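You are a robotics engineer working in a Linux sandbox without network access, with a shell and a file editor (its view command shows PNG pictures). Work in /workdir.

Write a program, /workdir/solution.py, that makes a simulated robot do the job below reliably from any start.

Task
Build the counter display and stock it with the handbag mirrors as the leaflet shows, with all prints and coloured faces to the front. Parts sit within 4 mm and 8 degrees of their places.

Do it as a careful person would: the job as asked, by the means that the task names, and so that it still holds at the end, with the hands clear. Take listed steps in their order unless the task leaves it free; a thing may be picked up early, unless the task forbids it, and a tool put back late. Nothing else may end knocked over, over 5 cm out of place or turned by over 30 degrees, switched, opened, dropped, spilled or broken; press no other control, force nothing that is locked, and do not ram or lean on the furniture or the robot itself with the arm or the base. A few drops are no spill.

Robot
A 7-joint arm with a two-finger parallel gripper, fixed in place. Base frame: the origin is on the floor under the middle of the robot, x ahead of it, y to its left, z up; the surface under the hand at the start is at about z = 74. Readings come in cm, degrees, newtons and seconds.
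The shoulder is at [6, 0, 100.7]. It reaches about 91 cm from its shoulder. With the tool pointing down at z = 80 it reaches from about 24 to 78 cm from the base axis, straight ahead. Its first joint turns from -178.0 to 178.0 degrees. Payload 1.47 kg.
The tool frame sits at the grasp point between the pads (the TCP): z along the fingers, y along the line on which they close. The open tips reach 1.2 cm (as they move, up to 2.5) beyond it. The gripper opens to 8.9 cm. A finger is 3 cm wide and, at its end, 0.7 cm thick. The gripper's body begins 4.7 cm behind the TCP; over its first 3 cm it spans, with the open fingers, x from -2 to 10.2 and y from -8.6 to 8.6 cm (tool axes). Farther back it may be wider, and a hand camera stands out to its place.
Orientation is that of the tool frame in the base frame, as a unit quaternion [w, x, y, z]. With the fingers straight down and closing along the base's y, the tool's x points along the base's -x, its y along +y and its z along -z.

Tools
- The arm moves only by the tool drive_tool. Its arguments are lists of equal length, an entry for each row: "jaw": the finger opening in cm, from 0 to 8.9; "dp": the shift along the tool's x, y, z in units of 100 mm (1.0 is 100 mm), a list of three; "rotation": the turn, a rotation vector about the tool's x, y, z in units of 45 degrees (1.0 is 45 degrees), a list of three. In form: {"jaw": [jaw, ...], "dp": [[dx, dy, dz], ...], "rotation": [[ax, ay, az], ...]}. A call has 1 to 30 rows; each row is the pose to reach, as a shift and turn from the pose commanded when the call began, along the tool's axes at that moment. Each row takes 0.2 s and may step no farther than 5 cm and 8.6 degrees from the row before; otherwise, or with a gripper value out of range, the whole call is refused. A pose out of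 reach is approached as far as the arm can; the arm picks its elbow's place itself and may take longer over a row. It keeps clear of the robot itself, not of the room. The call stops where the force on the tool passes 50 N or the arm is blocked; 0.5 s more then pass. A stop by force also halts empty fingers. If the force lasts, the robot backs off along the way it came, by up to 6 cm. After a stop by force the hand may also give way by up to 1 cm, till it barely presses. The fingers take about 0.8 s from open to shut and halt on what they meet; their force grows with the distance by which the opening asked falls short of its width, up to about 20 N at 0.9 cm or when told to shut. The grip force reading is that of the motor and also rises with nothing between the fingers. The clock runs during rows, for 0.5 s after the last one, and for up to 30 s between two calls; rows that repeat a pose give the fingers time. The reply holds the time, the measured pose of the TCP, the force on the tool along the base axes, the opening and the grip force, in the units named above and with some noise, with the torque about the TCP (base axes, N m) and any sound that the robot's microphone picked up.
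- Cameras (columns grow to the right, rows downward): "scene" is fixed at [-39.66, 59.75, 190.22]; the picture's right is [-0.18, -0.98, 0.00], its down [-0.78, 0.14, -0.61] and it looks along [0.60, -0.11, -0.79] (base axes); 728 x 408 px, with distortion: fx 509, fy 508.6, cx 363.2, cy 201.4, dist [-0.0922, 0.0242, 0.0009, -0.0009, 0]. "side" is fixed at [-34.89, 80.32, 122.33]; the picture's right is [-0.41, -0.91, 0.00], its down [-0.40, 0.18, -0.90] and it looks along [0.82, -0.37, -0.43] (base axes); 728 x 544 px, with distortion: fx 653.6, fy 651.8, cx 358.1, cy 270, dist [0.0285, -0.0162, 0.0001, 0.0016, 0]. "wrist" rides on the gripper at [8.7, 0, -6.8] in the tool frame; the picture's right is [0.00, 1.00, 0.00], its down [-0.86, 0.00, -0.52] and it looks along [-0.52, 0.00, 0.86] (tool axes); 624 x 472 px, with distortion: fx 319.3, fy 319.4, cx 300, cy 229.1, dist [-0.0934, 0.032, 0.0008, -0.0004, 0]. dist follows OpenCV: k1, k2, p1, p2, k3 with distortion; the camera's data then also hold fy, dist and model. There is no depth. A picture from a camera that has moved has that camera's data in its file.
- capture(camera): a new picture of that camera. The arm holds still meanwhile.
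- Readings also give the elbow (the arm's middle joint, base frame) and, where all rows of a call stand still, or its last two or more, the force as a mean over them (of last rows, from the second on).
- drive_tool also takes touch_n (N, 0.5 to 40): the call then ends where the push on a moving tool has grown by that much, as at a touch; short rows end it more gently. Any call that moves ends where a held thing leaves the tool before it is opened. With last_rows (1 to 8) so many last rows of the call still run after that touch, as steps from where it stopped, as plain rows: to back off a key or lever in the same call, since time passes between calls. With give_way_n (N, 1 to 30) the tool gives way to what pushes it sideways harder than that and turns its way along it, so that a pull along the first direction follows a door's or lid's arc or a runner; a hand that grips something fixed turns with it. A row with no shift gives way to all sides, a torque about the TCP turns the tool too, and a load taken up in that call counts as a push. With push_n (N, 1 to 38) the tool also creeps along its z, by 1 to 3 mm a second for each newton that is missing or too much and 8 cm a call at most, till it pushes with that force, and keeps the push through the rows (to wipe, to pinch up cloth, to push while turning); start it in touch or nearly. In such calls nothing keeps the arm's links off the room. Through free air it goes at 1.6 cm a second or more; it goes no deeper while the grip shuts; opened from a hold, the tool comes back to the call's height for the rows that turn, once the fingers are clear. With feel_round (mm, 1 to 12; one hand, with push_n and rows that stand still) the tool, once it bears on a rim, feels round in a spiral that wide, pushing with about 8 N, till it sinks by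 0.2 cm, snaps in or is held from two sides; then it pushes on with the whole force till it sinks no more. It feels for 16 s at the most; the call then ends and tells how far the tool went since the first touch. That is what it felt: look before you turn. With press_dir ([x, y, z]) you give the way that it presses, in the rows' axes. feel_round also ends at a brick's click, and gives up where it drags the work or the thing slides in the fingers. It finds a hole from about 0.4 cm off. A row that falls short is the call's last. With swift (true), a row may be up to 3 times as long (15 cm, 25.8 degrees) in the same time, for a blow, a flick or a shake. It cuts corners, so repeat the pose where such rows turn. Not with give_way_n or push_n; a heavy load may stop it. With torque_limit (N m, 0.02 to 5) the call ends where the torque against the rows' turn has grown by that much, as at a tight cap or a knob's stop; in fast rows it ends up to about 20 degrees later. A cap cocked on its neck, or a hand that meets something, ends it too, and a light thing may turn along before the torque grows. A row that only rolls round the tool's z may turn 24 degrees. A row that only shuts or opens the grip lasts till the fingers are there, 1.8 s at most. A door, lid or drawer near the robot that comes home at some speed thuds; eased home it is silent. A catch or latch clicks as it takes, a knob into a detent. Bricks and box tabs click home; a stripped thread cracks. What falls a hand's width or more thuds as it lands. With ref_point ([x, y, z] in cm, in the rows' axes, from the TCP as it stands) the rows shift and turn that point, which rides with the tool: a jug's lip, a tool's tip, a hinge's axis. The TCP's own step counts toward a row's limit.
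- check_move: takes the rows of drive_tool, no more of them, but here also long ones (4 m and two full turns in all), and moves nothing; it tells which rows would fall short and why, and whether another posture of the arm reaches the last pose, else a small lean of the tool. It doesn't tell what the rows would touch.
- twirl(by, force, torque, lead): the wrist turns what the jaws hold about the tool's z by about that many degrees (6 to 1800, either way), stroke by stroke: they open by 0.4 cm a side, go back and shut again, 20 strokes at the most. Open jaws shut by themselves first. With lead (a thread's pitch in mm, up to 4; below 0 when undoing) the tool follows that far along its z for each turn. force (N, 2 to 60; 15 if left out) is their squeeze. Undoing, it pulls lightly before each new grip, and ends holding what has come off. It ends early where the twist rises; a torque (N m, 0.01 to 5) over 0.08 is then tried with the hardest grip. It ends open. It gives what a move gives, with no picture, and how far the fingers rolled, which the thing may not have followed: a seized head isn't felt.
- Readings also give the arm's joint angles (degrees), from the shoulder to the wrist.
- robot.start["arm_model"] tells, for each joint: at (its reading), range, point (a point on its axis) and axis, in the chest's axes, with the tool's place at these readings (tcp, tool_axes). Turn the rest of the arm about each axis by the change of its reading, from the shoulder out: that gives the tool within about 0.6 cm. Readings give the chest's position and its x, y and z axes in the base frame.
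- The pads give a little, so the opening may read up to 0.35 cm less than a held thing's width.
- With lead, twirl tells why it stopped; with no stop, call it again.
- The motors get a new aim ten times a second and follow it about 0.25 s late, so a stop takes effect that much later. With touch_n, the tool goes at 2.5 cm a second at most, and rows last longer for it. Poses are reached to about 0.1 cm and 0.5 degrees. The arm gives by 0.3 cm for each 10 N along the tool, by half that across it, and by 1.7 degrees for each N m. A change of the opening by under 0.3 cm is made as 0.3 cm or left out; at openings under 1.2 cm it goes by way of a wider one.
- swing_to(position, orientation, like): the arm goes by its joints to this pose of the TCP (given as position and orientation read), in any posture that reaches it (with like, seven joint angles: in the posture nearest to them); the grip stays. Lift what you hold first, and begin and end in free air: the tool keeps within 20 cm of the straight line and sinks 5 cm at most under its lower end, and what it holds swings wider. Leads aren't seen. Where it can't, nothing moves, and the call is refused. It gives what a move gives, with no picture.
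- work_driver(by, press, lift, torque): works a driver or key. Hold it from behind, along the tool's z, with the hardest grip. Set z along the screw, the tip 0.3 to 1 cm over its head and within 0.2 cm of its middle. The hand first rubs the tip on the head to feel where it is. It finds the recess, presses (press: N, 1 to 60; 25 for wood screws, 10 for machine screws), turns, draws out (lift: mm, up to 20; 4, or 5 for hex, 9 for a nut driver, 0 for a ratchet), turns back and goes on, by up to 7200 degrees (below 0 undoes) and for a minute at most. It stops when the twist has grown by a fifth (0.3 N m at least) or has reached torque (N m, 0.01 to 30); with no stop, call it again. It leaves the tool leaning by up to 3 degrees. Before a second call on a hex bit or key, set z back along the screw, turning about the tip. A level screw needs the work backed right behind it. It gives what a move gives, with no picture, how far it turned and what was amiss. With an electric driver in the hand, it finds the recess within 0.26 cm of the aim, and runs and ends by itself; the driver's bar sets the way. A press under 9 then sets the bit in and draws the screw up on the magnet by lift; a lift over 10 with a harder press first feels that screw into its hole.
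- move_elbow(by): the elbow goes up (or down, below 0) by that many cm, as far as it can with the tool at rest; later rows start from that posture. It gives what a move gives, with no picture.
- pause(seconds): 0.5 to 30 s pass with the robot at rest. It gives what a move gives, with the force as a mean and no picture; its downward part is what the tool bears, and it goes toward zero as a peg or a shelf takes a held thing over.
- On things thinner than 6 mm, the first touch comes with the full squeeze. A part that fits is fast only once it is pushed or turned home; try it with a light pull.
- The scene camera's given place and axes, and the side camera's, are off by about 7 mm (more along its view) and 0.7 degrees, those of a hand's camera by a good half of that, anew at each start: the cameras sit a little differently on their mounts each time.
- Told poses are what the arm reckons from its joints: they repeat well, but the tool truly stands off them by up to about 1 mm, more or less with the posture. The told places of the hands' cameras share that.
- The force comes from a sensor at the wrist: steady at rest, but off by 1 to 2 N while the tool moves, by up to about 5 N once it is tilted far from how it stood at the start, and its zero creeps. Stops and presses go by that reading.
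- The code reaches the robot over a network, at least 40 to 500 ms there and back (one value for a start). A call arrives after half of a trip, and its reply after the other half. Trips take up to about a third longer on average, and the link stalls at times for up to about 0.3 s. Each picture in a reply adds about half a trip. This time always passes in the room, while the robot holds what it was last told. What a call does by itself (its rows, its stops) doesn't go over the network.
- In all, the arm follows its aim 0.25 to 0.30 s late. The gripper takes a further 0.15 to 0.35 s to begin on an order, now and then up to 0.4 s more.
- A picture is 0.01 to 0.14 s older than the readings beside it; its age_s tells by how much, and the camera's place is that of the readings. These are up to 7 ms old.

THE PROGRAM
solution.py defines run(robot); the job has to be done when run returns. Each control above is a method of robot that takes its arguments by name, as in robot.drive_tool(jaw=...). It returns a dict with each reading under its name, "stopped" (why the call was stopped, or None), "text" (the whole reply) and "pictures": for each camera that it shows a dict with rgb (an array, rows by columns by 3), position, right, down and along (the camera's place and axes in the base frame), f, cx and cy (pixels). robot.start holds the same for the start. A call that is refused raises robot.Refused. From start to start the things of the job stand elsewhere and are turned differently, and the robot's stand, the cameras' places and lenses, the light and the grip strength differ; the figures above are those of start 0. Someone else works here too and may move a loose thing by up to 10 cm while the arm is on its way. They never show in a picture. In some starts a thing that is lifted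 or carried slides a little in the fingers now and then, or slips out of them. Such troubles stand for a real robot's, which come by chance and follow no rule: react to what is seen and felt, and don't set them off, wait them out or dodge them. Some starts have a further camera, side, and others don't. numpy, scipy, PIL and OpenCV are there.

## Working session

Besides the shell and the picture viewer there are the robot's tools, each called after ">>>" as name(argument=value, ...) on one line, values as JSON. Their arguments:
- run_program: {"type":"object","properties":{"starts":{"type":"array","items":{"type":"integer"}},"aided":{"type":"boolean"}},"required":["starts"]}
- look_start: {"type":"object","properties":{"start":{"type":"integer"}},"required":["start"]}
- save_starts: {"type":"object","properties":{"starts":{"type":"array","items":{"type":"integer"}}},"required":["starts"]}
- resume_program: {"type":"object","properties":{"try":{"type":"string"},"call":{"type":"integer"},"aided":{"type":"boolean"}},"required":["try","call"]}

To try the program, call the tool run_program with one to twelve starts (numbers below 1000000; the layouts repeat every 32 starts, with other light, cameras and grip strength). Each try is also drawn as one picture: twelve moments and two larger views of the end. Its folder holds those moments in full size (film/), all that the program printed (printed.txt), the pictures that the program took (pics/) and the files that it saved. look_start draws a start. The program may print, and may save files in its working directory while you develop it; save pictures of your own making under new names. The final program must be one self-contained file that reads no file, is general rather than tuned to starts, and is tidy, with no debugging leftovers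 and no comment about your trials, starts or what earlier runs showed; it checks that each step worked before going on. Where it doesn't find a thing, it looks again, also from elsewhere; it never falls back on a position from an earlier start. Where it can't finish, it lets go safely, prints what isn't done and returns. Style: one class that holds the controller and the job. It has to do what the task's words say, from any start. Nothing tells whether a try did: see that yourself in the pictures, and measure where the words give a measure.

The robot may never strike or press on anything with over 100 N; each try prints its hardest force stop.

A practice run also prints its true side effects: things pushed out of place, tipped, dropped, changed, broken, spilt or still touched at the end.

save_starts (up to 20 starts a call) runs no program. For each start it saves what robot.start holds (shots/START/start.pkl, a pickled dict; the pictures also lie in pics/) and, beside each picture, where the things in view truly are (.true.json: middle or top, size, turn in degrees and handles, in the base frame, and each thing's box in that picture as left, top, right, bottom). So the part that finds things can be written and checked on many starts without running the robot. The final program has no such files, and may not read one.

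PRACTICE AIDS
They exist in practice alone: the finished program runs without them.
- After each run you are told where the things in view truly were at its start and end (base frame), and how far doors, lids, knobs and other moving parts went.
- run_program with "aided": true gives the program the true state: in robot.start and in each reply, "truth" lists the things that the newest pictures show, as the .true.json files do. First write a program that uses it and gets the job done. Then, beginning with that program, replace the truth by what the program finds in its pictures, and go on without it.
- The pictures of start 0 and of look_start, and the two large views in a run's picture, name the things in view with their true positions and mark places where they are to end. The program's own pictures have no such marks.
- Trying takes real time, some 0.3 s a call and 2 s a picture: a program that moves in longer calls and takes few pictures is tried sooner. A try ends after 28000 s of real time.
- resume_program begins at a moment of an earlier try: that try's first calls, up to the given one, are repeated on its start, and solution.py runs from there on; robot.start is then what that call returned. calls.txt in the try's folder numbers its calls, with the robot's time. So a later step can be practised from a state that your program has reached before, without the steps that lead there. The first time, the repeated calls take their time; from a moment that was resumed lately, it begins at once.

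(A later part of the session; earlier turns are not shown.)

```bash
cd /workdir; sed -n 1,480p dev/core.py
```

```text
"""Build the counter display and stock it with the handbag mirrors.

Lengths are in cm and poses are 4 x 4 matrices. Every thing has a model: sampled edges that
are fitted to the pictures, and boxes for occlusion and collision tests. A model's z is up and
its front (print, coloured face, low step) looks along its -y.
"""
from collections import Counter
from functools import lru_cache
from itertools import product
from types import SimpleNamespace

import cv2
import numpy as np
from scipy.spatial import cKDTree
from scipy.spatial.transform import Rotation

DEG = np.pi / 180


# ---------------------------------------------------------------- poses and boxes

def twist(d):
    """Pose from a shift and a rotation vector."""
    pose = np.eye(4)
    pose[:3, :3] = cv2.Rodrigues(np.array(d[3:], float))[0]
    pose[:3, 3] = d[:3]
    return pose


def untwist(pose):
    return np.r_[pose[:3, 3], Rotation.from_matrix(pose[:3, :3]).as_rotvec()]


def frame(x=0.0, y=0.0, z=0.0, yaw=0.0):
    return twist([x, y, z, 0, 0, yaw * DEG])


def turn(axis, degrees):
    return twist(np.r_[0, 0, 0, np.eye(3)["xyz".index(axis)] * degrees * DEG])


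def inv(pose):
    return np.linalg.inv(pose)


def apply(pose, points):
    return np.asarray(points, float) @ pose[:3, :3].T + pose[:3, 3]


def unit(v):
    return v / np.maximum(np.linalg.norm(v, axis=-1, keepdims=True), 1e-9)


def heading(v):
    return np.arctan2(v[1], v[0]) / DEG


def apart(a, b):
    """Distance (cm) and angle (degrees) between two poses."""
    d = untwist(inv(a) @ b)
    return np.linalg.norm(d[:3]), np.linalg.norm(d[3:]) / DEG


def between(a, b, shares):
    d = untwist(inv(a) @ b)
    return [a @ twist(d * s) for s in shares]


def box(x0, x1, y0, y1, z0, z1):
    """A box, as the map from the cube with corners at +-1."""
    lo, hi = np.array([x0, y0, z0], float), np.array([x1, y1, z1], float)
    return frame(*(lo + hi) / 2) @ np.diag(np.r_[np.abs(hi - lo) / 2, 1])


def beam(a, b, radius):
    """A box round the stretch from a to b."""
    z = unit(b - a)
    x = unit(np.cross(z, [0.01, 0.02, 1.0]))
    pose = np.eye(4)
    pose[:3] = np.c_[x * radius, np.cross(z, x) * radius, (b - a) / 2 + z * radius * 0.7, (a + b) / 2]
    return pose


def gap_between(first, second, far=6.0):
    """Smallest gap between two sets of boxes (separating axes); below 0 where they overlap."""
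    if not len(first) or not len(second):
        return far
    span_a, span_b = (np.abs(s[:, :3, :3]).sum(2) for s in (first, second))
    rough = np.abs(first[:, None, :3, 3] - second[None, :, :3, 3]) - span_a[:, None] - span_b[None]
    i, j = np.nonzero(rough.max(2) < far)
    if not len(i):
        return far
    a, b = (s[:, :3, :3].transpose(0, 2, 1) for s in (first[i], second[j]))
    axes = unit(np.concatenate([a, b, np.cross(a[:, :, None], b[:, None]).reshape(-1, 9, 3)], 1))
    gaps = np.abs(axes @ (first[i, :3, 3] - second[j, :3, 3])[:, :, None])[..., 0]
    gaps -= np.abs(axes @ np.concatenate([a, b], 1).transpose(0, 2, 1)).sum(2)
    gaps[np.linalg.norm(axes, axis=2) < 0.5] = -np.inf
    return min(far, gaps.max(1).min())


def grown(boxes, by):
    boxes = np.array(boxes).reshape(-1, 4, 4)
    half = np.linalg.norm(boxes[:, :3, :3], axis=1, keepdims=True)
    boxes[:, :3, :3] *= np.maximum(half + by, 0.01) / half
    return boxes


def within(points, boxes):
    """Which points lie in one of the boxes."""
    into = np.linalg.inv(boxes)
    return (np.abs(into[:, :3, :3] @ points.T + into[:, :3, 3:]) < 1).all(1).any(0)


def corners(boxes):
    return (boxes @ np.array(list(product((-1, 1), (-1, 1), (-1, 1), [1]))).T).transpose(0, 2, 1)[..., :3]


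def hidden(points, eye, boxes):
    """Which points lie behind one of the boxes, as seen from the eye."""
    if not len(boxes) or not len(points):
        return np.zeros(len(points), bool)
    into = np.linalg.inv(boxes)
    start = (into[:, :3, :3] @ eye + into[:, :3, 3])[:, :, None]
    way = into[:, :3, :3] @ (points - eye).T
    way[np.abs(way) < 1e-9] = 1e-9
    near, far = (-1 - start) / way, (1 - start) / way
    enter, leave = np.minimum(near, far).max(1), np.maximum(near, far).min(1)
    return ((enter < leave) & (enter < 1) & (leave > 0)).any(0)


# ---------------------------------------------------------------- models
# An edge sample is a row of point, tangent and radius; the radius is 0 on a sharp edge and,
# on a round bar, the signed distance from its axis to the outline.

def line(a, b, pitch=0.5, radius=0.0):
    a, b = np.array(a, float), np.array(b, float)
    n = max(1, int(np.linalg.norm(b - a) / pitch))
    shares = (np.arange(n)[:, None] + 0.75) / (n + 0.5)
    return np.c_[a + (b - a) * shares, np.tile(unit(b - a), (n, 1)), np.full(n, radius)]


def chain(points, pitch=0.5, radius=0.0):
    return np.vstack([line(a, b, pitch, radius) for a, b in zip(points[:-1], points[1:])])


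def bar(points, radius, pitch=0.5):
    return np.vstack([chain(points, pitch, radius), chain(points, pitch, -radius)])


def rim(x, y, z, length, width, pitch=0.5):
    signs = [(-1, -1), (1, -1), (1, 1), (-1, 1), (-1, -1)]
    return chain([(x + i * length / 2, y + j * width / 2, z) for i, j in signs], pitch)


def ring(x, y, z, radius, n=16):
    a = np.arange(n) * 2 * np.pi / n
    return np.c_[x + radius * np.cos(a), y + radius * np.sin(a), np.full(n, z), -np.sin(a), np.cos(a), 0 * a, 0 * a]


def slab(length, width, z0, z1, pitch=0.7):
    uprights = [line((i * length / 2, j * width / 2, z0), (i * length / 2, j * width / 2, z1), pitch)
                for i, j in product((-1, 1), repeat=2)]
    return np.vstack([rim(0, 0, z1, length, width, pitch), rim(0, 0, z0, length, width, 2 * pitch)] + uprights)


def moved(pose, edges):
    return np.c_[apply(pose, edges[:, :3]), edges[:, 3:6] @ pose[:3, :3].T, edges[:, 6]]


def model(edges, boxes, solid=None):
    """boxes lie within the thing and hide what is behind; solid encloses it."""
    solid = np.array(solid or boxes)
    hull = corners(solid).reshape(-1, 3)
    return SimpleNamespace(edges=np.vstack(edges), boxes=np.array(boxes), solid=solid, hull=hull,
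                           middle=(hull.min(0) + hull.max(0)) / 2, bulk=solid[np.linalg.det(solid).argmax(), :3, 3])


def levers(shape):
    """How far the thing reaches from each of the axes through its middle."""
    half = (shape.hull - shape.middle).max(0)
    return np.maximum(2, np.sqrt(half @ half - half ** 2))


def plate(length, width, height, marks):
    return model([slab(length, width, 0, height)] + marks, [box(-length / 2, length / 2, -width / 2, width / 2, 0, height)])


def side_model():
    outline = [(-6.3, 0), (-6.3, 1.9), (-2.1, 1.9), (-2.1, 4.9), (2.1, 4.9), (2.1, 7.9), (6.3, 7.9), (6.3, 0),
               (3, 0), (3, -1.05), (-3, -1.05), (-3, 0), (-6.3, 0)]
    edges = [chain([(x, y, z) for y, z in outline], 0.35) for x in (-0.4, 0.4)]
    edges += [line((-0.4, y, z), (0.4, y, z), 0.19) for y, z in outline[:-1]]
    boxes = [box(-0.4, 0.4, -3, 3, -1.2, 0.5)]
    for y, z in LEDGES:
        boxes += [box(-0.4, 0.4, y - 2.1, 6.3, 0, z), box(-0.4, 0.4, y - 0.5, y + 0.5, z - 0.5, z + 0.85)]
        edges += [rim(0, y, z + 0.82, 0.8, 1.0, 0.25)]
        edges += [line((-0.4, y + d, z), (0.4, y + d, z), 0.19) for d in (-0.5, 0.5)]
    return model(edges, boxes)


def post_model():
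    edges = [bar([(0, 0, 0.2), (0, 0, 16.2)], 0.7), bar([(0, 0, 16.5), (0, 0, 19.0)], 0.32, 0.3),
             ring(0, 0, 0.15, 0.7, 24), ring(0, 0, 16.28, 0.69, 72)]
    return model(edges, [box(-0.5, 0.5, -0.5, 0.5, 0, 16.25), box(-0.22, 0.22, -0.22, 0.22, 16, 19.3)],
                 [box(-0.68, 0.68, -0.68, 0.68, 0, 16.3), box(-0.32, 0.32, -0.32, 0.32, 16, 19.3)])


def header_model():
    edges = [line((-7.7, y, z), (7.7, y, z)) for y in (-0.25, 0.25) for z in (0, 5.5)]
    for x in (-8.5, 8.5):
        edges += [bar([(x, 0, 0.1), (x, 0, 5.4)], 0.7), ring(x, 0, 5.47, 0.69), ring(x, 0, 0.05, 0.69)]
    board = [box(-8, 8, -0.25, 0.25, 0, 5.5)]
    return model(edges, *(board + [box(x - r, x + r, -r, r, 0, 5.5) for x in (-8.5, 8.5)] for r in (0.5, 0.7)))


def mirror_model(half_face):
    """half_face is the right half of the coloured face; a gold rim runs round it."""
    face, arch = (half + [(-x, z) for x, z in half[-2::-1]] for half in (
        half_face, [(1.6, 3.3), (1.58, 4.32), (1.46, 4.91), (1.15, 5.42), (0.64, 5.78), (0, 5.9)]))
    edges = [chain([(x, -0.5, z) for x, z in face], 0.25), bar([(x, 0.25, z) for x, z in arch], 0.125, 0.25),
             chain([(1.054 * x, 0.425, 1.07 * z - 0.07) for x, z in face], 0.25),
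             chain([(1.06 * x, -0.34, 1.055 * z - 0.05) for x, z in face], 0.4)]
    boxes = [box(-x, x, -0.47, 0.41, 0.3, z) for x, z in half_face if x > 0.5 and z > 1] + [box(-2.85, 2.85, -0.49, -0.45, 0, 3.3)]
    return model(edges, boxes, [box(-2.9, 2.9, -0.5, 0.5, 0, 3.35), box(-1.7, 1.7, 0.1, 0.4, 3.35, 6.1)])


def card_model(width, blank, ink):
    """A card that leans back, with the (x, z) of spots that are white and of spots that are printed."""
    lean, half = turn("x", -29), width / 2
    outline = [(-half, 0, 0), (half, 0, 0), (half, 0, 29.7), (-half, 0, 29.7), (-half, 0, 0)]
    card = model([moved(lean, chain(outline, 1.0))], [lean @ box(-half, half, 0, 0.6, 0, 29.7)],
                 [lean @ box(-half, half, 0, 12, 0, 29.7)])
    card.probes = [apply(lean, [(x, 0, z) for x, z in [*spots, *product((-edge, edge), (2, 5, 8, 11, 14))]])
                   for spots, edge in ((blank, half - 0.5), (ink, half + 1.3))]
    return card


LEDGES = [(-4.2, 1.9), (0.0, 4.9), (4.2, 7.9)]
DECK = 2.1
MODELS = {
    "base": plate(27, 20, DECK, [rim(x, 0, DECK, 0.96, 6.16, 0.3) for x in (-11.2, 11.2)]
                  + [rim(0, -8.2, DECK, 8.16, 0.54, 0.4)] + [ring(x, 8, DECK, 0.78, 20) for x in (-8.5, 8.5)]),
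    "step": plate(25, 3.6, 1.8, [rim(x, 0, 1.8, 6.02, 1.18, 0.35) for x in (-6.7, 0, 6.7)]
                  + [rim(x, 0, 1.8, 0.96, 1.16, 0.3) for x in (-11.2, 11.2)]),
    "parts rack": plate(20, 14, 2.4, []),
    "mirror rack": plate(24, 12.5, 1.6, [rim(x, y, 1.6, 6.2, 1.3) for x in (-7.5, 0, 7.5) for y in (-4.2, 0, 4.2)]),
    "sign rack": plate(21.5, 9, 1.8, [rim(0, 2.2, 1.8, 18.8, 1.6)]),
    "ticket": model([slab(8, 0.37, 0, 3.2, 0.15)], [box(-4, 4, -0.185, 0.185, 0, 3.2)]),
    "side": side_model(),
    "post": post_model(),
    "header": header_model(),
    "yellow": mirror_model([(0, 0.13), (2.55, 0.14), (2.73, 0.35), (2.62, 2.95), (2.45, 3.15), (0, 3.16)]),
    "blue": mirror_model([(0, 0.2), (1.0, 0.24), (2.0, 0.45), (2.5, 0.85), (2.73, 1.42), (2.62, 1.95), (2.3, 2.5),
                          (1.8, 2.88), (1.1, 3.08), (0, 3.18)]),
    "pink": mirror_model([(0, 0.13), (1.5, 0.15), (2.3, 0.27), (2.6, 0.6), (2.72, 1.35), (2.6, 2.0), (2.4, 2.55),
                          (2.0, 2.95), (1.3, 3.1), (0, 3.15)]),
    "leaflet": card_model(42, product(range(-18, 19, 4), (1.3, 11, 15)), product((-16, -8, 0, 8, 16), (4, 5, 6.5))),
    "plan": card_model(20.4, product((-9, -3.2, 3.2, 9), (7.5, 15.7)), product((-6.3, 0, 6.3), (2.1, 4.4, 10.3, 12.6))),
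}

# What the racks hold at first; the mirrors' colours and the side that they face are read later.
CONTENTS = {
    "parts rack": [("side", frame(7, 0, 2.6)), ("side", frame(2, 0, 2.6)),
                   ("post", frame(-3.5, -1, 0.6)), ("post", frame(-6.7, 3.8, 0.6))],
    "sign rack": [("ticket", frame(0, -2.5, 0.9))],
    "mirror rack": [("pink", frame(x, y, 0.6)) for x in (-7.5, 0, 7.5) for y in (-4.2, 0, 4.2)],
}
HEADER_SLOT = frame(0, 2.2, 0.5)
MIRRORS = ("yellow", "blue", "pink")
# Mean log red / green and log blue / green of the fronts, and of the blank and mirror backs:
# first as they stand in their racks, then as they lie in the open.
TINTS = {"ticket": [(1.65, -0.5)], "header": [(0.8, 0.2)], "blank": [(0.07, -0.12)],
         "yellow": [(0.63, -1.8), (0.25, -1.55)], "blue": [(-0.04, 0.07), (-0.8, 0.4)], "pink": [(0.76, -0.31), (0.35, 0.1)],
         "mirror": [(0.87, -1.28), (0.5, -0.85), (0.2, -0.45)]}
# Spots on the printed or coloured front.
FRONTS = {kind: np.array(list(product(np.linspace(-x, x, 9), [-y], np.linspace(*heights, 4)))) for kind, x, y, heights in (
    ("ticket", 3.2, 0.19, (1.4, 2.7)), ("header", 6.5, 0.25, (2, 4.8)), *((kind, 1.6, 0.5, (1.5, 2.6)) for kind in MIRRORS))}
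NOWHERE = frame(z=-100)


def grounded(shape, pose):
    """The pose shifted so that the thing touches the ground with its middle over the origin."""
    return frame(*-apply(pose, shape.middle)[:2], -apply(pose, shape.hull)[:, 2].min()) @ pose


# The ways in which each thing can rest on level ground.
FLAT = [("x", 90), ("x", -90)]
RESTS = {kind: [grounded(MODELS[kind], turn(*t)) for t in [("z", 0), *turns]] for kind, turns in {
    "side": [("y", 90), ("y", -90)], "step": FLAT + [("x", 180), ("y", 90)], "post": FLAT[:1], "base": [],
    **{kind: FLAT for kind in FRONTS}, **{rack: [] for rack in CONTENTS}}.items()}

# Ranges of log brightness, log red / green and log blue / green, all taken against the counter.
COLOURS = {
    "purple": [(-3, 0.2), (0.35, 1.5), (0.25, 1.3)], "dark": [(-5, -0.75), (-0.2, 0.25), (-0.2, 0.25)],
    "wood": [(-1.4, 0.9), (0.25, 0.7), (-1.1, -0.35)], "brass": [(-2.5, 0.2), (0.4, 1.3), (-3.5, -1.1)],
    "white": [(0.15, 3), (-0.2, 0.25), (-0.35, 0.25)], "counter": [(-1.2, 0.3), (-0.16, 0.16), (-0.2, 0.2)],
}
# The colours by which each thing is looked for, and which of its boxes have them.
WHOLE = slice(None)
LOOKS = {"base": {"purple": WHOLE}, "step": {"dark": WHOLE}, "side": {"white": WHOLE}, "post": {"brass": WHOLE},
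         "header": {"white": slice(1), "brass": slice(1, 3)}, "ticket": {"white": WHOLE},
         **{rack: {"wood": WHOLE} for rack in CONTENTS}, **{kind: {"any": WHOLE} for kind in MIRRORS}}


def log_colour(linear):
    red, green, blue = np.moveaxis(np.log(linear + 0.004), -1, 0)
    return np.stack([(red + green + blue) / 3, red - green, blue - green], -1)


def likeness(colours, name):
    """How well the colours, taken against the counter, match the named one: 0 to 1."""
    if name == "any":
        return 1 - likeness(colours, "counter")
    low, high = np.array(COLOURS[name], np.float32).T
    return np.clip((np.minimum(colours - low, high - colours) / (0.3, 0.1, 0.14)).min(-1) + 0.5, 0, 1)


# ---------------------------------------------------------------- the hand and its grips

# The hand camera's place on the tool.
MOUNT = frame(8.66, 0, -6.85) @ turn("y", -31.16) @ turn("z", 90)


def finger_reach(gap):
    """How far the finger tips stand beyond the TCP."""
    return np.sqrt(5.5 ** 2 - (gap / 2 - 0.9) ** 2) - 3.0


@lru_cache(maxsize=200)
def hand_boxes(gap):
    """The gripper in the tool frame; the first eight boxes are the fingers and their links."""
    tip, pad = finger_reach(gap), gap / 2
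    boxes = []
    for width, out, z0, z1 in ((1.52, 0.75, -0.6, 0), (1.52, 1.28, -4.0, -0.6), (1.75, 2.1, -5.2, -3.9), (1.75, 3.3, -6.2, -5.2)):
        boxes += [box(-width, width, s * pad, s * (pad + out), tip + z0, tip + z1) for s in (-1, 1)]
    links = 5.1 + 0.4 * gap
    boxes += [box(-1.75, 1.75, s * pad, s * links, -8.5, tip - 6.2) for s in (-1, 1)]
    return np.array(boxes + [
        box(-2.1, 2.1, -5.3, 5.3, -7.7, -4.7), box(-3.2, 3.2, -5.0, 5.0, -11, -7.7), box(-3.9, 3.9, -4.7, 4.7, -25, -11),
        box(-5.6, -3.3, -1.8, 1.8, -12.4, -8.2), box(7.2, 10.9, -2.2, 2.2, -9.9, -5.9), box(3.3, 9, -1.2, 1.2, -13.5, -8.5)])


def downward(azimuth, tilt=0.0):
    """Tool orientation: the camera looks towards azimuth, and the fingers lean that way by tilt."""
    return turn("z", azimuth) @ turn("y", 180 - tilt)


def grips(point, azimuths, width, opening, bite, cost=0.0, axes=np.eye(4), shift=0.0, tilts=range(-130, 131, 10)):
    """Ways to pinch a thing at the point, which lies bite behind the tips and shift off the middle of the pads."""
    pinch = frame(x=shift, z=finger_reach(width) - bite)
    return [SimpleNamespace(tool=frame(*point) @ axes @ downward(azimuth, tilt) @ inv(pinch), pinch=pinch,
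                            width=width, opening=opening, cost=cost)
            for azimuth in azimuths for tilt in tilts]


def low_grips(point, azimuths, width, opening, height, cost, axes=np.eye(4)):
    """Ways to pinch a point that is only height above the ground: square with the tips, or aslant with a corner."""
    margin, square = 0.68 * height, range(-180, 180, 90)
    aslant = [a + b for a in square for b in (20, 35, 45, 55, 70)]
    return grips(point, azimuths, width, opening, 0.9 * height, cost, axes, 0, square) + [
        g for s in (-1, 1) for g in grips(point, azimuths, width, opening, margin, cost, axes, s * (1.52 - margin), aslant)]


def clear_of(kind, *groups):
    """The grips in which nothing but the pads touches the part."""
    return [g for group in groups for g in group
            if all(gap_between(g.tool @ hand_boxes(gap), MODELS[kind].solid) > 0.05 for gap in (g.width + 0.4, g.opening))]


ACROSS_X, ACROSS_Y, ACROSS_Z = (90, -90), (0, 180), turn("x", 90)
MIRROR_GRIPS = clear_of(
    "pink", *(grips((0, 0.25, 4.7), [azimuth], 3.4, 4.8, bite, cost + extra) for azimuth, extra in ((90, 0), (-90, 2))
              for bite, cost in ((1.2, 0), (0.95, 0.3), (0.6, 2))),
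    *(low_grips((0, 0.25, z), ACROSS_X, 3.4, 4.6, 0.75, 3.5) for z in (4.1, 4.6)),
    *(grips((0, 0.25, 5.0), ACROSS_X, 3.4, 4.4, bite, cost, tilts=(-90, 90)) for bite, cost in ((0.7, 2.5), (0.22, 6))),
    *(low_grips((0, 0, z), ACROSS_X, 5.7, opening, 0.5, cost + 7.0 - opening) for z, cost in ((1.5, 3), (2.0, 4)) for opening in (7.0, 6.3)),
    grips((0, 0, 3.05), ACROSS_Y, 6.0, 6.8, 0.47, 5, ACROSS_Z, tilts=(0, 180)), grips((0, 0, 2.2), ACROSS_Y, 1.0, 2.4, 1.0, 3))
GRIPS = {
    "side": clear_of(
        "side", *(grips((0, y, z), ACROSS_X, 0.8, 2.4, bite, cost) for y, z, bite, cost in (
            (3.7, 6.2, 1.5, 0), (0.8, 3.5, 1.5, 0.3), (-1.4, 3.0, 1.3, 0.4), (-3.6, 1.6, 0.6, 0.8))),
        grips((0, 4.2, 6.9), ACROSS_Y, 4.2, 5.4, 0.8, 0.6), low_grips((0, 4.2, 6.9), ACROSS_Y, 4.2, 5.4, 0.4, 3),
        low_grips((0, 0, 2.28), ACROSS_Y, 6.8, 8.0, 0.4, 4, ACROSS_Z)),
    "step": clear_of(
        "step", *(grips((x, 0, 1.0), ACROSS_Y, 3.6, opening, 0.65, 0.04 * x * x + 0.5 * (5.2 - opening))
                  for x in (0, 2.5, -2.5, 5, -5) for opening in (5.2, 4.3)),
        *(low_grips((x, 0, 0.9), ACROSS_Y, 3.6, 5.2, 0.9, 3) for x in (-3, 3)),
        *(low_grips((x, 0, 0.9), ACROSS_Y, 1.8, 3.4, 1.6, 3, ACROSS_Z) for x in (-3, 3))),
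    "post": clear_of("post", grips((0, 0, 14.4), range(0, 360, 30), 1.4, 3.2, 1.6),
                     *(low_grips((0, 0, z), ACROSS_X, 1.4, opening, 0.7, 2 + 0.1 * (z - 9) ** 2 + 3.2 - opening)
                       for z in (4, 7, 10, 13) for opening in (3.2, 2.1))),
    "ticket": clear_of("ticket", grips((0, 0, 2.4), ACROSS_Y, 0.4, 1.5, 0.75),
                       *(low_grips((0, 0, z), ACROSS_X, 8.0, 8.9, 0.2, 4) for z in (1.6, 2.8)),
                       grips((0, 0, 1.6), ACROSS_Y, 3.2, 4.4, 0.17, 4, ACROSS_Z, tilts=(0, 180))),
    "header": clear_of("header", *(grips((x, 0, 4.2), ACROSS_Y, 0.5, 2.6, 1.3, 0.1 * x * x) for x in (0, 3, -3)),
                       *(low_grips((x, 0, 2.75), ACROSS_Y, 5.5, 7.0, 0.7, 3 + 0.1 * x * x, ACROSS_Z) for x in (0, 4, -4))),
    **{kind: MIRROR_GRIPS for kind in MIRRORS},
}

# ---------------------------------------------------------------- the job

# How deep each part goes into its seat, and the turns about z that leave it as it was.
DEPTH = {"side": 1.1, "step": 1.0, "post": 1.4, "ticket": 1.0, "header": 3.5, "yellow": 1.2, "blue": 1.2, "pink": 1.2}
SYMMETRY = {"step": (0, 180), "post": range(0, 360, 30)}
# The leaflet's rows from the top, left to right as seen from the front.
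ROWS = {"top": ("pink", "yellow", "blue"), "middle": ("blue", "pink", "yellow"), "bottom": ("yellow", "blue", "pink")}
# Middle and radius of the stretch of counter that is searched.
WORKPLACE = np.array([35.0, 8.0]), 78
STANDOFF = 7.0
# Where a seat is felt for, in cm along the pads and across them.
SEARCH = 0.11 * np.array([(0, 0), (1, 0), (-1, 0), (0, 1), (0, -1), (1, 1), (-1, -1), (1, -1), (-1, 1),
                          (2.2, 0), (-2.2, 0), (0, 2), (0, -2), (3.4, 0), (-3.4, 0)])


class Trouble(Exception):
    """A step did not work."""


class DisplayBuilder:
    """The controller and the job."""

    def __init__(self, robot):
        self.robot = robot
        self.random = np.random.default_rng(0)
        self.hand = SimpleNamespace(kind="hand", on=None, rel=np.eye(4), lost=False)
        self.things, self.stages, self.seats = [], [], []
        self.base = self.grip = self.hold = self.area = None
        self.setbacks = Counter()
        self.table = 74.0
        self.counter = np.zeros(3)
        self.mount_error = np.eye(4)
        self.take_reply(robot.start)
        self.aim, self.jaw = self.tool, min(self.gap, 8.9)
        arm, chest = robot.start["arm_model"], np.eye(4)
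        chest[:3] = np.c_[np.array(robot.start["chest axes"]).T, robot.start["chest position"]]
        self.arm = SimpleNamespace(
            at=np.array(arm["at"]) * DEG, range=np.array(arm["range"]) * DEG, points=apply(chest, arm["point"]),
            axes=unit(np.array(arm["axis"]) @ chest[:3, :3].T),
            tool=chest @ np.r_[np.c_[np.array(arm["tool_axes"]).T, arm["tcp"]], [[0, 0, 0, 1]]])
        self.shoulder = self.arm.points[1]

    # ------------------------------------------------------------ the things

    def add(self, kind, rel, on=None):
        """A thing rides on another, on the hand or on the counter (None); loose ones lie where they came to rest."""
        thing = SimpleNamespace(kind=kind, model=MODELS[kind], rel=rel, on=on, placed=False, loose=False, lost=False,
                                last=rel, hints=[], searches=0, least_share=0.5 if kind == "step" else 0.35)
        self.things.append(thing)
        return thing

    def pose(self, thing):
        return np.eye(4) if thing is None else self.pose(thing.on) @ thing.rel

    def middle(self, thing):
        return apply(self.pose(thing), thing.model.middle)

    def put(self, thing, pose, on):
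        thing.on, thing.rel = on, inv(self.pose(on)) @ pose

    @property
    def held(self):
        return next(iter(self.riders(self.hand)), None)

    def known(self):
        return [t for t in self.things if not self.root(t).lost]

    def riders(self, thing):
        return [t for t in self.things if t.on is thing]

    def of_kind(self, *kinds):
        return [t for t in self.things if t.kind in kinds]

    def family(self, thing):
        return [thing] + [t for rider in self.riders(thing) for t in self.family(rider)]

    def root(self, thing):
        return thing if thing.on is None else self.root(thing.on)

    def obstacles(self, but=()):
        boxes = [self.pose(t) @ t.model.solid for t in self.things
```

```bash
cd /workdir; sed -n 480,900p dev/core.py
```

```text
        boxes = [self.pose(t) @ t.model.solid for t in self.things
                 if t.on is not self.hand and not any(t is b for b in but)]
        return np.concatenate(boxes + [[box(-150, 150, -150, 150, 0, self.table)]])

    # ------------------------------------------------------------ kinematics

    def forward(self, joints):
        """Tool pose, and a point and the direction of each joint axis."""
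        pose, points, axes = np.eye(4), [], []
        for point, axis, angle in zip(self.arm.points, self.arm.axes, joints - self.arm.at):
            points.append(apply(pose, point))
            axes.append(pose[:3, :3] @ axis)
            step = twist([0, 0, 0, *(axis * angle)])
            step[:3, 3] = point - step[:3, :3] @ point
            pose = pose @ step
        return pose @ self.arm.tool, np.array(points), np.array(axes)

    def inverse(self, goal, seed):
        """Joints near the seed that reach the goal with the elbow up and off the stops, or None."""
        low, high = self.arm.range.T + [[10 * DEG], [-10 * DEG]]
        low[1], low[3] = -60 * DEG, 25 * DEG
        joints = np.clip(seed, low, high)
        for count in range(40):
            pose, points, axes = self.forward(joints)
            error = np.r_[goal[:3, 3] - pose[:3, 3], 30 * cv2.Rodrigues(goal[:3, :3] @ pose[:3, :3].T)[0].ravel()]
            jacobian = np.r_[np.cross(axes, pose[:3, 3] - points).T, 30 * axes.T]
            free = np.ones(7)
            for _ in range(2):
                step = free * (jacobian.T @ np.linalg.solve(jacobian * free @ jacobian.T + np.eye(6), error))
                free *= ~((joints <= low) & (step < 0) | (joints >= high) & (step > 0))
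            if count < 25 and free.all():
                spare = np.linalg.svd(jacobian)[2][-1]
                step -= spare * (spare @ (joints * [0, 0, 0.7, 0, 0.2, 0, 0]))
            step = np.clip(joints + step * min(1, 0.4 / max(np.abs(step).max(), 1e-9)), low, high) - joints
            if np.abs(step).max() < 0.002:
                break
            joints = joints + step
        return joints if np.linalg.norm(error) < 0.15 else None

    def strain(self, joints):
        """How awkward a posture is: a swung elbow, a stretched arm, joints near their stops."""
        near = np.clip(0.45 - np.minimum(joints - self.arm.range[:, 0], self.arm.range[:, 1] - joints), 0, None)
        swung = 0.3 * (joints[2] ** 2 + joints[4] ** 2) + 2 * (np.sin(joints[1]) * np.sin(joints[2])) ** 2
        return swung + 6 * near @ near + 6 * max(0, 0.8 - joints[3]) ** 2

    def posture(self, goal):
        """The least awkward joints that reach the goal, or None."""
        flange = apply(goal, [0, 0, -24.7]) - self.shoulder
        if np.linalg.norm(flange) > 72.5:
            return None
        azimuth = heading(flange)
        roll = (azimuth - heading(goal[:3, 1]) + 90) % 360 - 180
        seeds = [(0, roll)] if abs(roll) < 140 else [(60, 165), (-60, -165), (-60, 165), (60, -165), (0, roll)]
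        found = [self.inverse(goal, np.array([azimuth - 0.7 * swivel, 15, swivel, 110, 0, 60, wrist]) * DEG)
                 for swivel, wrist in seeds]
        return min((q for q in found if q is not None), key=self.strain, default=None)

    # ------------------------------------------------------------ moving

    def take_reply(self, reply):
        w, x, y, z = reply["orientation"]
        self.hand.rel = twist(np.r_[reply["position"], Rotation.from_quat([x, y, z, w]).as_rotvec()])
        self.joints = np.array(reply["joint angles"]) * DEG
        self.gap = reply["finger_gap"]
        self.force = np.array(reply.get("mean force", reply["ft_force"]))
        self.stopped = reply["stopped"]
        return reply

    @property
    def tool(self):
        return self.hand.rel

    def follow(self, poses, **options):
        """Drive through the poses; False if the arm was stopped on the way."""
        for first in range(0, len(poses), 30):
            path = [self.aim, *poses[first:first + 30]]
            rows = np.array([untwist(inv(self.aim) @ p) for p in path[1:]])
            self.take_reply(self.robot.drive_tool(
                jaw=[self.jaw] * len(rows), dp=(rows[:, :3] / 10).tolist(),
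                rotation=(rows[:, 3:] / (45 * DEG)).tolist(), **options))
            self.aim = path[-1]
            if self.stopped:
                way = [p for a, b in zip(path, path[1:]) for p in between(a, b, np.linspace(0, 1, 20))]
                self.aim = min(way, key=lambda p: np.linalg.norm((p - self.tool)[:3]))
            if np.any(np.array(apart(self.aim, self.tool)) > (0.6, 2.5)):
                self.aim = self.tool
            self.check_grip()
            if self.stopped:
                return False
        return True

    def check_grip(self):
        if self.held and ("left the tool" in (self.stopped or "") or self.gap < 0.6 * self.grip.width):
            self.aim = self.tool
            self.lose(self.held, "slipped out of the fingers")

    def glide(self, goal, pace=3.0, **options):
        """Move straight to the goal, by at most pace cm a row, and come to rest there."""
        distance, angle = apart(self.aim, goal)
        n = int(max(distance / pace, angle / 6.0)) + 1
        shares = np.arange(1, n + 1) / n
        if n > 1 and pace > 1:
            shares = np.cumsum(np.r_[0.5, np.ones(n - 1), 0.5]) / n
        return self.follow(between(self.aim, goal, [*shares, 1]), **options)

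    def set_jaw(self, opening):
        self.jaw = float(opening)
        self.follow([self.aim])

    def clearance(self, poses, obstacles, gap=None, load=None):
        """Smallest gap between the obstacles and the hand, with its load, at these poses."""
        body = hand_boxes(self.gap if gap is None else gap)
        if load is None:
            load = [t.rel @ t.model.solid for t in self.riders(self.hand)]
        body = np.concatenate([body, *load])
        return gap_between((np.array(poses)[:, None] @ body).reshape(-1, 4, 4), obstacles)

    def link_clearance(self, postures, obstacles):
        boxes = []
        for joints in postures:
            points = self.forward(joints)[1]
            boxes += [beam(points[3], points[4], 6.5), beam(points[4], points[6], 5.0)]
        return gap_between(np.array(boxes), obstacles)

    def raised(self, pose, joints, height):
        """The pose lifted to a height, and drawn in as far as the arm's reach needs."""
        if pose[2, 3] >= height:
            return pose, joints
        inward = unit((self.shoulder - pose[:3, 3]) * [1, 1, 0])
        for draw in range(0, 28, 3):
            lifted = frame(*inward * draw + [0, 0, height - pose[2, 3]]) @ pose
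            found = self.inverse(lifted, joints)
            if found is not None and found[3] > min(joints[3] - 0.05, 0.5):
                return lifted, found
        return None, None

    def rise(self):
        """Lift the hand off whatever it is close to."""
        if self.clearance([self.tool], self.obstacles()) < 4:
            pose = self.raised(self.aim, self.joints, self.aim[2, 3] + 6)[0]
            if pose is not None:
                self.glide(pose, 1.0)

    def route(self, goal, end):
        """Lift-off pose and joints, and those over the goal, of the lowest clear swing; or None."""
        obstacles, best = self.obstacles(), (0.0, None)
        ends = [min(1.5, self.clearance([p], obstacles) - 0.3) for p in (self.tool, goal)]
        for height in np.arange(min(self.tool[2, 3], goal[2, 3]), self.table + 56, 4.0):
            (start, first), (over, last) = self.raised(self.tool, self.joints, height), self.raised(goal, end, height)
            if start is None or over is None:
                continue
            if any(self.clearance(between(low, high, np.linspace(0, 1, 14)), obstacles) < need
                   for low, high, need in zip((self.tool, goal), (start, over), ends)):
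                continue
            postures = np.linspace(first, last, 3 + int(np.abs((last - first) * [1, 1, 1, 1, 0.5, 0.5, 0.3]).max() / 0.03))
            room = min(self.clearance([self.forward(q)[0] for q in postures], obstacles),
                       self.link_clearance(postures[::3], obstacles) + 1)
            if room > 4.0:
                return start, first, over, last
            if room > best[0] + 0.5:
                best = room, (start, first, over, last)
        return best[1]

    def swing(self, goal, end):
        """Go by the joints, in legs short enough to stay close to the planned arc."""
        legs = int(np.abs(end - self.joints)[:4].max() / (65 * DEG)) + 1
        for joints in np.linspace(self.joints, end, legs + 1)[1:]:
            pose = goal if np.allclose(joints, end) else self.forward(joints)[0]
            x, y, z, w = Rotation.from_matrix(pose[:3, :3]).as_quat().tolist()
            try:
                self.take_reply(self.robot.swing_to(position=pose[:3, 3].tolist(), orientation=[w, x, y, z],
                                                    like=(joints / DEG).tolist()))
                self.aim = self.tool if self.stopped else pose
                self.check_grip()
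            except self.robot.Refused:
                n = int(np.abs(joints - self.joints).sum() / (4 * DEG)) + 2
                self.follow([self.forward(q)[0] for q in np.linspace(self.joints, joints, n)[1:]])
            if self.stopped:
                return False
        return True

    def travel(self, goal):
        """Bring the hand to the goal, clear of everything that is known."""
        end = self.posture(goal)
        if end is None:
            raise Trouble("a pose is out of reach")
        obstacles = self.obstacles()
        need = min(2.0, self.clearance([self.tool, goal], obstacles) - 0.3)
        if np.abs(end - self.joints).max() < 35 * DEG and \
                self.clearance(between(self.tool, goal, np.linspace(0, 1, 20)), obstacles) > need:
            done = self.glide(goal)
        else:
            route = self.route(goal, end)
            if route is None:
                raise Trouble("there is no clear way")
            start, _, over, last = route
            done = (apart(self.tool, start)[0] < 0.3 or self.glide(start)) and self.swing(over, last) and self.glide(goal)
        if not done or apart(self.tool, goal)[0] > 1.0:
            raise Trouble(f"the arm did not arrive ({self.stopped})")

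    # ------------------------------------------------------------ pictures and model fitting

    def view_from(self, picture, on_hand):
        told = np.eye(4)
        u, _, vt = np.linalg.svd(np.array([picture["right"], picture["down"], picture["along"]]).T)
        told[:3] = np.c_[u @ vt, picture["position"]]
        rgb = np.asarray(picture["rgb"])
        linear = cv2.GaussianBlur((rgb.astype(np.float32) / 255) ** 2.2, (0, 0), 0.65)
        return SimpleNamespace(
            rgb=rgb, linear=linear, told=told, on_hand=on_hand, tool=told @ inv(MOUNT) if on_hand else self.tool,
            gap=self.gap, focal=np.array([picture["f"], picture.get("fy", picture["f"])]),
            centre=np.array([picture["cx"], picture["cy"]]), dist=picture.get("dist", np.zeros(5)), maps=None)

    def snap(self, camera="wrist"):
        view = self.view_from(self.robot.capture(camera=camera)["pictures"][camera], camera == "wrist")
        self.hand.rel = view.tool
        return view

    def camera(self, view):
        return view.told @ self.mount_error if view.on_hand else view.told

    def project(self, view, points, border=3):
        """Pixels of the points, and which of them are in the picture."""
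        local = apply(inv(self.camera(view)), points)
        x, y = (local[..., k] / np.maximum(local[..., 2], 0.1) for k in (0, 1))
        k1, k2, p1, p2 = view.dist[:4]
        r = np.minimum(x * x + y * y, 4)
        gain = 1 + k1 * r + k2 * r * r
        pixels = np.stack([x * gain + 2 * p1 * x * y + p2 * (r + 2 * x * x),
                           y * gain + p1 * (r + 2 * y * y) + 2 * p2 * x * y], -1) * view.focal + view.centre
        size = np.array(view.rgb.shape[1::-1])
        return pixels, (local[..., 2] > 1) & ((pixels > border) & (pixels < size - 1 - border)).all(-1)

    def blockers(self, view, but=()):
        """Boxes that hide things in this view."""
        boxes = [view.tool @ grown(hand_boxes(view.gap)[:-2], 0.12)]
        for thing in self.known():
            if not any(thing is b for b in but):
                pose = view.tool @ thing.rel if thing.on is self.hand else self.pose(thing)
                boxes.append(pose @ grown(thing.model.boxes, 0.08))
        return np.concatenate(boxes)

    def outline(self, view, edges, boxes):
        """The edge samples that the view shows: points, pixels, normals and pixel gradients."""
        camera = self.camera(view)
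        points = edges[:, :3] + edges[:, 6:] * unit(np.cross(edges[:, 3:6], edges[:, :3] - camera[:3, 3]))
        pixels, shown = self.project(view, points, 5)
        along = self.project(view, points + 0.01 * edges[:, 3:6])[0] - pixels
        scale = 0.01 * view.focal[0] / np.linalg.norm(points - camera[:3, 3], axis=1)
        shown &= np.linalg.norm(along, axis=1) > 0.2 * scale
        shown[shown] = ~hidden(points[shown], camera[:3, 3], boxes)
        points, pixels, normals = points[shown], pixels[shown], unit(along[shown]) @ [[0, 1], [-1, 0]]
        trust = np.ones(len(points))
        if len(points):
            i, j = cKDTree(pixels).query_pairs(7, output_type="ndarray").T
            across = np.abs(((pixels[i] - pixels[j]) * normals[i]).sum(1))
            crowded = (np.abs((normals[i] * normals[j]).sum(1)) > 0.97) & (across > 0.5) & (across < 2.8)
            trust[np.r_[i[crowded], j[crowded]]] = 0.2
        slope = np.stack([self.project(view, points + 0.01 * axis)[0] - pixels for axis in np.eye(3)], 2) / 0.01
        return SimpleNamespace(points=points, pixels=pixels, normals=normals, slope=slope, trust=trust)

    @staticmethod
    def pixel_motion(seen, axes):
        """Pixel shift of each sample per unit of shift and turn along the given frame's axes."""
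        spin = np.cross(axes[:3, :3].T[None], (seen.points - axes[:3, 3])[:, None]).transpose(0, 2, 1)
        return np.concatenate([seen.slope @ axes[:3, :3], seen.slope @ spin], 2)

    @staticmethod
    def nearest_edges(view, seen, reach):
        """Offset (px) along each normal to the likeliest edge in the picture, and its strength, 0 to 1."""
        steps = np.arange(-np.ceil(reach) - 1, np.ceil(reach) + 1.1, 0.5)
        across = seen.pixels[:, None] + seen.normals[:, None] * steps[:, None]
        along = seen.normals[:, None] @ [[0, 1], [-1, 0]]
        profile = sum(cv2.remap(view.linear, (across + k * along).astype(np.float32), None, cv2.INTER_LINEAR,
                                borderMode=cv2.BORDER_REPLICATE) for k in (-2, -1, 0, 1, 2)) / 5
        rise = profile[:, 2:] - profile[:, :-2]
        contrast = 116 * np.linalg.norm(rise / (profile[:, 2:-2].max(1, keepdims=True) * 0.1 + profile[:, 1:-1] + 0.004) ** 0.545, axis=2)
        rise, steps = np.linalg.norm(rise, axis=2), steps[1:-1]
        peak = (rise[:, 1:-1] >= rise[:, :-2]) & (rise[:, 1:-1] > rise[:, 2:])
        merit = peak * contrast[:, 1:-1] / (contrast[:, 1:-1] + 20) * np.exp(-(steps[1:-1] / reach) ** 2)
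        rows, best = np.arange(len(merit)), merit.argmax(1) + 1
        before, top, after = (rise[rows, best + k] for k in (-1, 0, 1))
        offset = steps[best] + np.clip(0.25 * (before - after) / np.minimum(before - 2 * top + after, -1e-9), -0.5, 0.5)
        strength = contrast[rows, best] * (merit.max(1) > 0)
        return offset, strength ** 2 / (strength ** 2 + 25)

    @staticmethod
    def edge_layers(view, faint):
        """Edge strength, 0 to 1, for each of eight directions of the normal; and where it is at its crest."""
        image = cv2.GaussianBlur(view.rgb.astype(np.float32), (0, 0), 0.9)
        gx, gy = (cv2.Sobel(image, cv2.CV_32F, *d, scale=1 / 8) for d in ((1, 0), (0, 1)))
        xx, xy, yy = (gx * gx).sum(2), (gx * gy).sum(2), (gy * gy).sum(2)
        angle, power = np.arctan2(2 * xy, xx - yy), xx + yy
        layers = [power / (power + faint) * np.clip(np.cos(angle - k * np.pi / 4), 0, 1) ** 3 for k in range(8)]
        return np.array(layers, np.float32), power > 0.55 * cv2.dilate(power, np.ones((3, 3)))

    def edge_maps(self, view):
        """Edge evidence for each direction, at three degrees of blur."""
        if view.maps is None:
            layers = self.edge_layers(view, 60)[0]
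            view.maps = np.array([[cv2.GaussianBlur(layer, (0, 0), blur) - 0.7 * cv2.blur(layer, (31, 31)) for layer in layers]
                                  for blur in (4.0, 2.0, 0.8)], np.float16)
        return view.maps

    def best_shift(self, sights, spread):
        """Search the spread for the small motion that lays the samples on the most edges."""
        tracks = []
        for view, seen, motion in sights:
            pick = self.random.permutation(len(motion))[:160]
            layer = np.round(np.arctan2(*seen.normals[pick].T[::-1]) / (np.pi / 8)).astype(int) % 8
            tracks.append((self.edge_maps(view), layer, seen.pixels[pick], motion[pick], seen.trust[pick] ** 0.3))
        total = sum(track[4].sum() for track in tracks)
        shifts = np.r_[np.zeros((1, 6)), self.random.uniform(-2.2, 2.2, (4000, 6)) * spread]
        for level, keep, scatter in ((0, 60, 0.35), (1, 30, 0.18), (1, 15, 0.08), (2, 8, 0.04), (2, 1, 0)):
            score = -0.004 * ((shifts / spread) ** 2).sum(1)
            for maps, layer, pixels, motion, trust in tracks:
                spots = np.clip(pixels[:, :, None] + motion @ shifts.T + 0.5, 0, np.array(maps.shape[:1:-1])[:, None] - 1).astype(int)
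                score += trust @ maps[level, layer[:, None], spots[:, 1], spots[:, 0]].astype(np.float32) / total
            shifts = shifts[np.argsort(-score)[:keep]]
            best = shifts[0]
            shifts = np.r_[shifts, np.repeat(shifts, 1500 // keep, 0) + self.random.normal(0, scatter, (1500 // keep * keep, 6)) * spread]
        return best

    def fit(self, group, views, spread, axes=None, start=None, calibrate=False, hunt=True):
        """Fit group[0], with the other things of the group riding along, to the views.

        spread is the doubt in its pose (cm and degrees) along the axes, which are its own
        unless given; for a held thing, poses are in the tool frame. Returns the pose, the share
        of edges found, how many were in sight, and the doubt that remains.
        """
        thing, held = group[0], group[0].on is self.hand
        rels = [inv(self.pose(thing)) @ self.pose(t) for t in group]
        edges = np.vstack([moved(rel, t.model.edges) for rel, t in zip(rels, group)])
        boxes = grown(np.concatenate([rel @ t.model.boxes for rel, t in zip(rels, group)]), -0.015)
        pose = prior = start if start is not None else thing.rel if held else self.pose(thing)
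        axes = prior if axes is None else axes
        spread = np.array(spread, float) * [1, 1, 1, DEG, DEG, DEG]
        doubt = np.r_[spread, 0.4, 0.4, 0.5, 0.6 * DEG, 0.6 * DEG, 0.6 * DEG] if calibrate else spread
        others = [self.blockers(view, group) for view in views]

        def sights():
            for view, blockers in zip(views, others):
                origin = view.tool if held else np.eye(4)
                seen = self.outline(view, moved(origin @ pose, edges), np.concatenate([origin @ pose @ boxes, blockers]))
                if len(seen.points):
                    yield view, seen, self.pixel_motion(seen, origin @ axes)

        first = list(sights())
        if sum(len(motion) for _, _, motion in first) < 12:
            return SimpleNamespace(pose=pose, share=0.0, count=0, doubt=np.diag(spread ** 2))
        blur = max(np.percentile(np.linalg.norm(motion * spread, axis=(1, 2)), 80) for _, _, motion in first)
        if blur > 2.5 and hunt and not calibrate:
            pose = axes @ twist(self.best_shift(first, spread)) @ inv(axes) @ pose
        for reach in (6, 5, 4, 3, 2, 2) if calibrate else (4, 3, 2, 1.6, 1.6):
            rows, offsets, weights, trust = [np.zeros((0, len(doubt)))], [[]], [[]], [[]]
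            for view, seen, motion in sights():
                lead = np.zeros(seen.pixels.shape)
                if reach == 6:
                    lead = motion @ self.best_shift([(view, seen, motion)], np.array([0.7, 0.7, 0.5, 0.005, 0.005, 0.015]))
                if calibrate:
                    motion = np.concatenate([motion, -self.pixel_motion(seen, self.camera(view))], 2)
                seen.pixels += lead
                offset, strength = self.nearest_edges(view, seen, reach)
                offset += (lead * seen.normals).sum(1)
                rows.append((seen.normals[:, :, None] * motion).sum(1))
                offsets.append(offset), weights.append(strength), trust.append(seen.trust)
            rows, offsets, weights, trust = (np.concatenate(v) for v in (rows, offsets, weights, trust))
            drift = np.r_[untwist(inv(axes) @ pose @ inv(prior) @ axes), untwist(self.mount_error)][:len(doubt)]
            step = np.zeros(len(doubt))
            for _ in range(4):
                miss = offsets - rows @ step
                weight = weights * trust / (1 + (miss / (0.3 * reach)) ** 2) ** 1.5 / (0.6 ** 2 * max(1, len(rows) / 150))
                normal = rows.T @ (rows * weight[:, None]) + np.diag(doubt ** -2)
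                step = np.linalg.solve(normal, rows.T @ (weight * offsets) - drift / doubt ** 2)
            pose = axes @ twist(step[:6]) @ inv(axes) @ pose
            if calibrate:
                self.mount_error = self.mount_error @ twist(step[6:])
        share = (trust * weights * np.exp(-(miss / 1.1) ** 4)).sum() / max(trust.sum(), 1)
        return SimpleNamespace(pose=pose, share=share, count=len(rows), doubt=np.linalg.inv(normal)[:6, :6])

    def vantage(self, target, azimuth, pitch, distance):
        """Tool pose from which the hand camera looks at the target, pitch degrees down."""
        tool = downward(azimuth, 58.84 - pitch)
        camera = tool @ MOUNT
        return frame(*(np.asarray(target) - camera[:3, 2] * distance - camera[:3, 3])) @ tool

    # ------------------------------------------------------------ finding things

    def overview(self, azimuths, radius=47.0):
        """Pictures from high above the counter, in these directions from the shoulder."""
        views = []
        for azimuth in azimuths:
            spot = apply(frame(*self.shoulder[:2], self.table, azimuth), [radius + 9, 0, 0])
            self.travel(self.vantage(spot, azimuth + 180, 100, 52))
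            views.append(self.snap())
        return views

    def look_at(self, target, azimuth, pitch, distance):
        """A picture of the target from as near to the wished side as the arm can safely come; or None."""
        obstacles = self.obstacles()
        for swing, steeper, farther in sorted(product((0, 20, -20, 45, -45), (0, 12, 25), (0, 6, 13)),
                                              key=lambda c: abs(c[0]) + 1.5 * c[1] + 3 * c[2]):
            tool = self.vantage(target, azimuth + swing, min(pitch + steeper, 100), distance + farther)
            if np.linalg.norm((tool[:3, 3] - self.shoulder)[:2]) < 68 and self.clearance([tool], obstacles) > 3.5:
                joints = self.posture(tool)
                if joints is not None and self.strain(joints) < 3 and self.link_clearance([joints], obstacles) > 3:
                    self.travel(tool)
                    return self.snap()
        return None

    def look_round(self, target, distance, swing=0):
        """Pictures of the target from above and from three sides."""
        azimuth = heading(target - self.shoulder)
        views = [self.look_at(target, azimuth + swing + side, pitch, distance)
                 for side, pitch in ((-100, 62), (180, 85), (100, 62), (20, 60))]
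        views = [view for view in views if view is not None]
        return views if len(views) > 1 else views + self.overview((azimuth - 15, azimuth + 15))

    def colours_at(self, view, points, but=()):
        """Colours, taken against the counter, of those of the points that the view shows."""
        pixels, shown = self.project(view, points)
```

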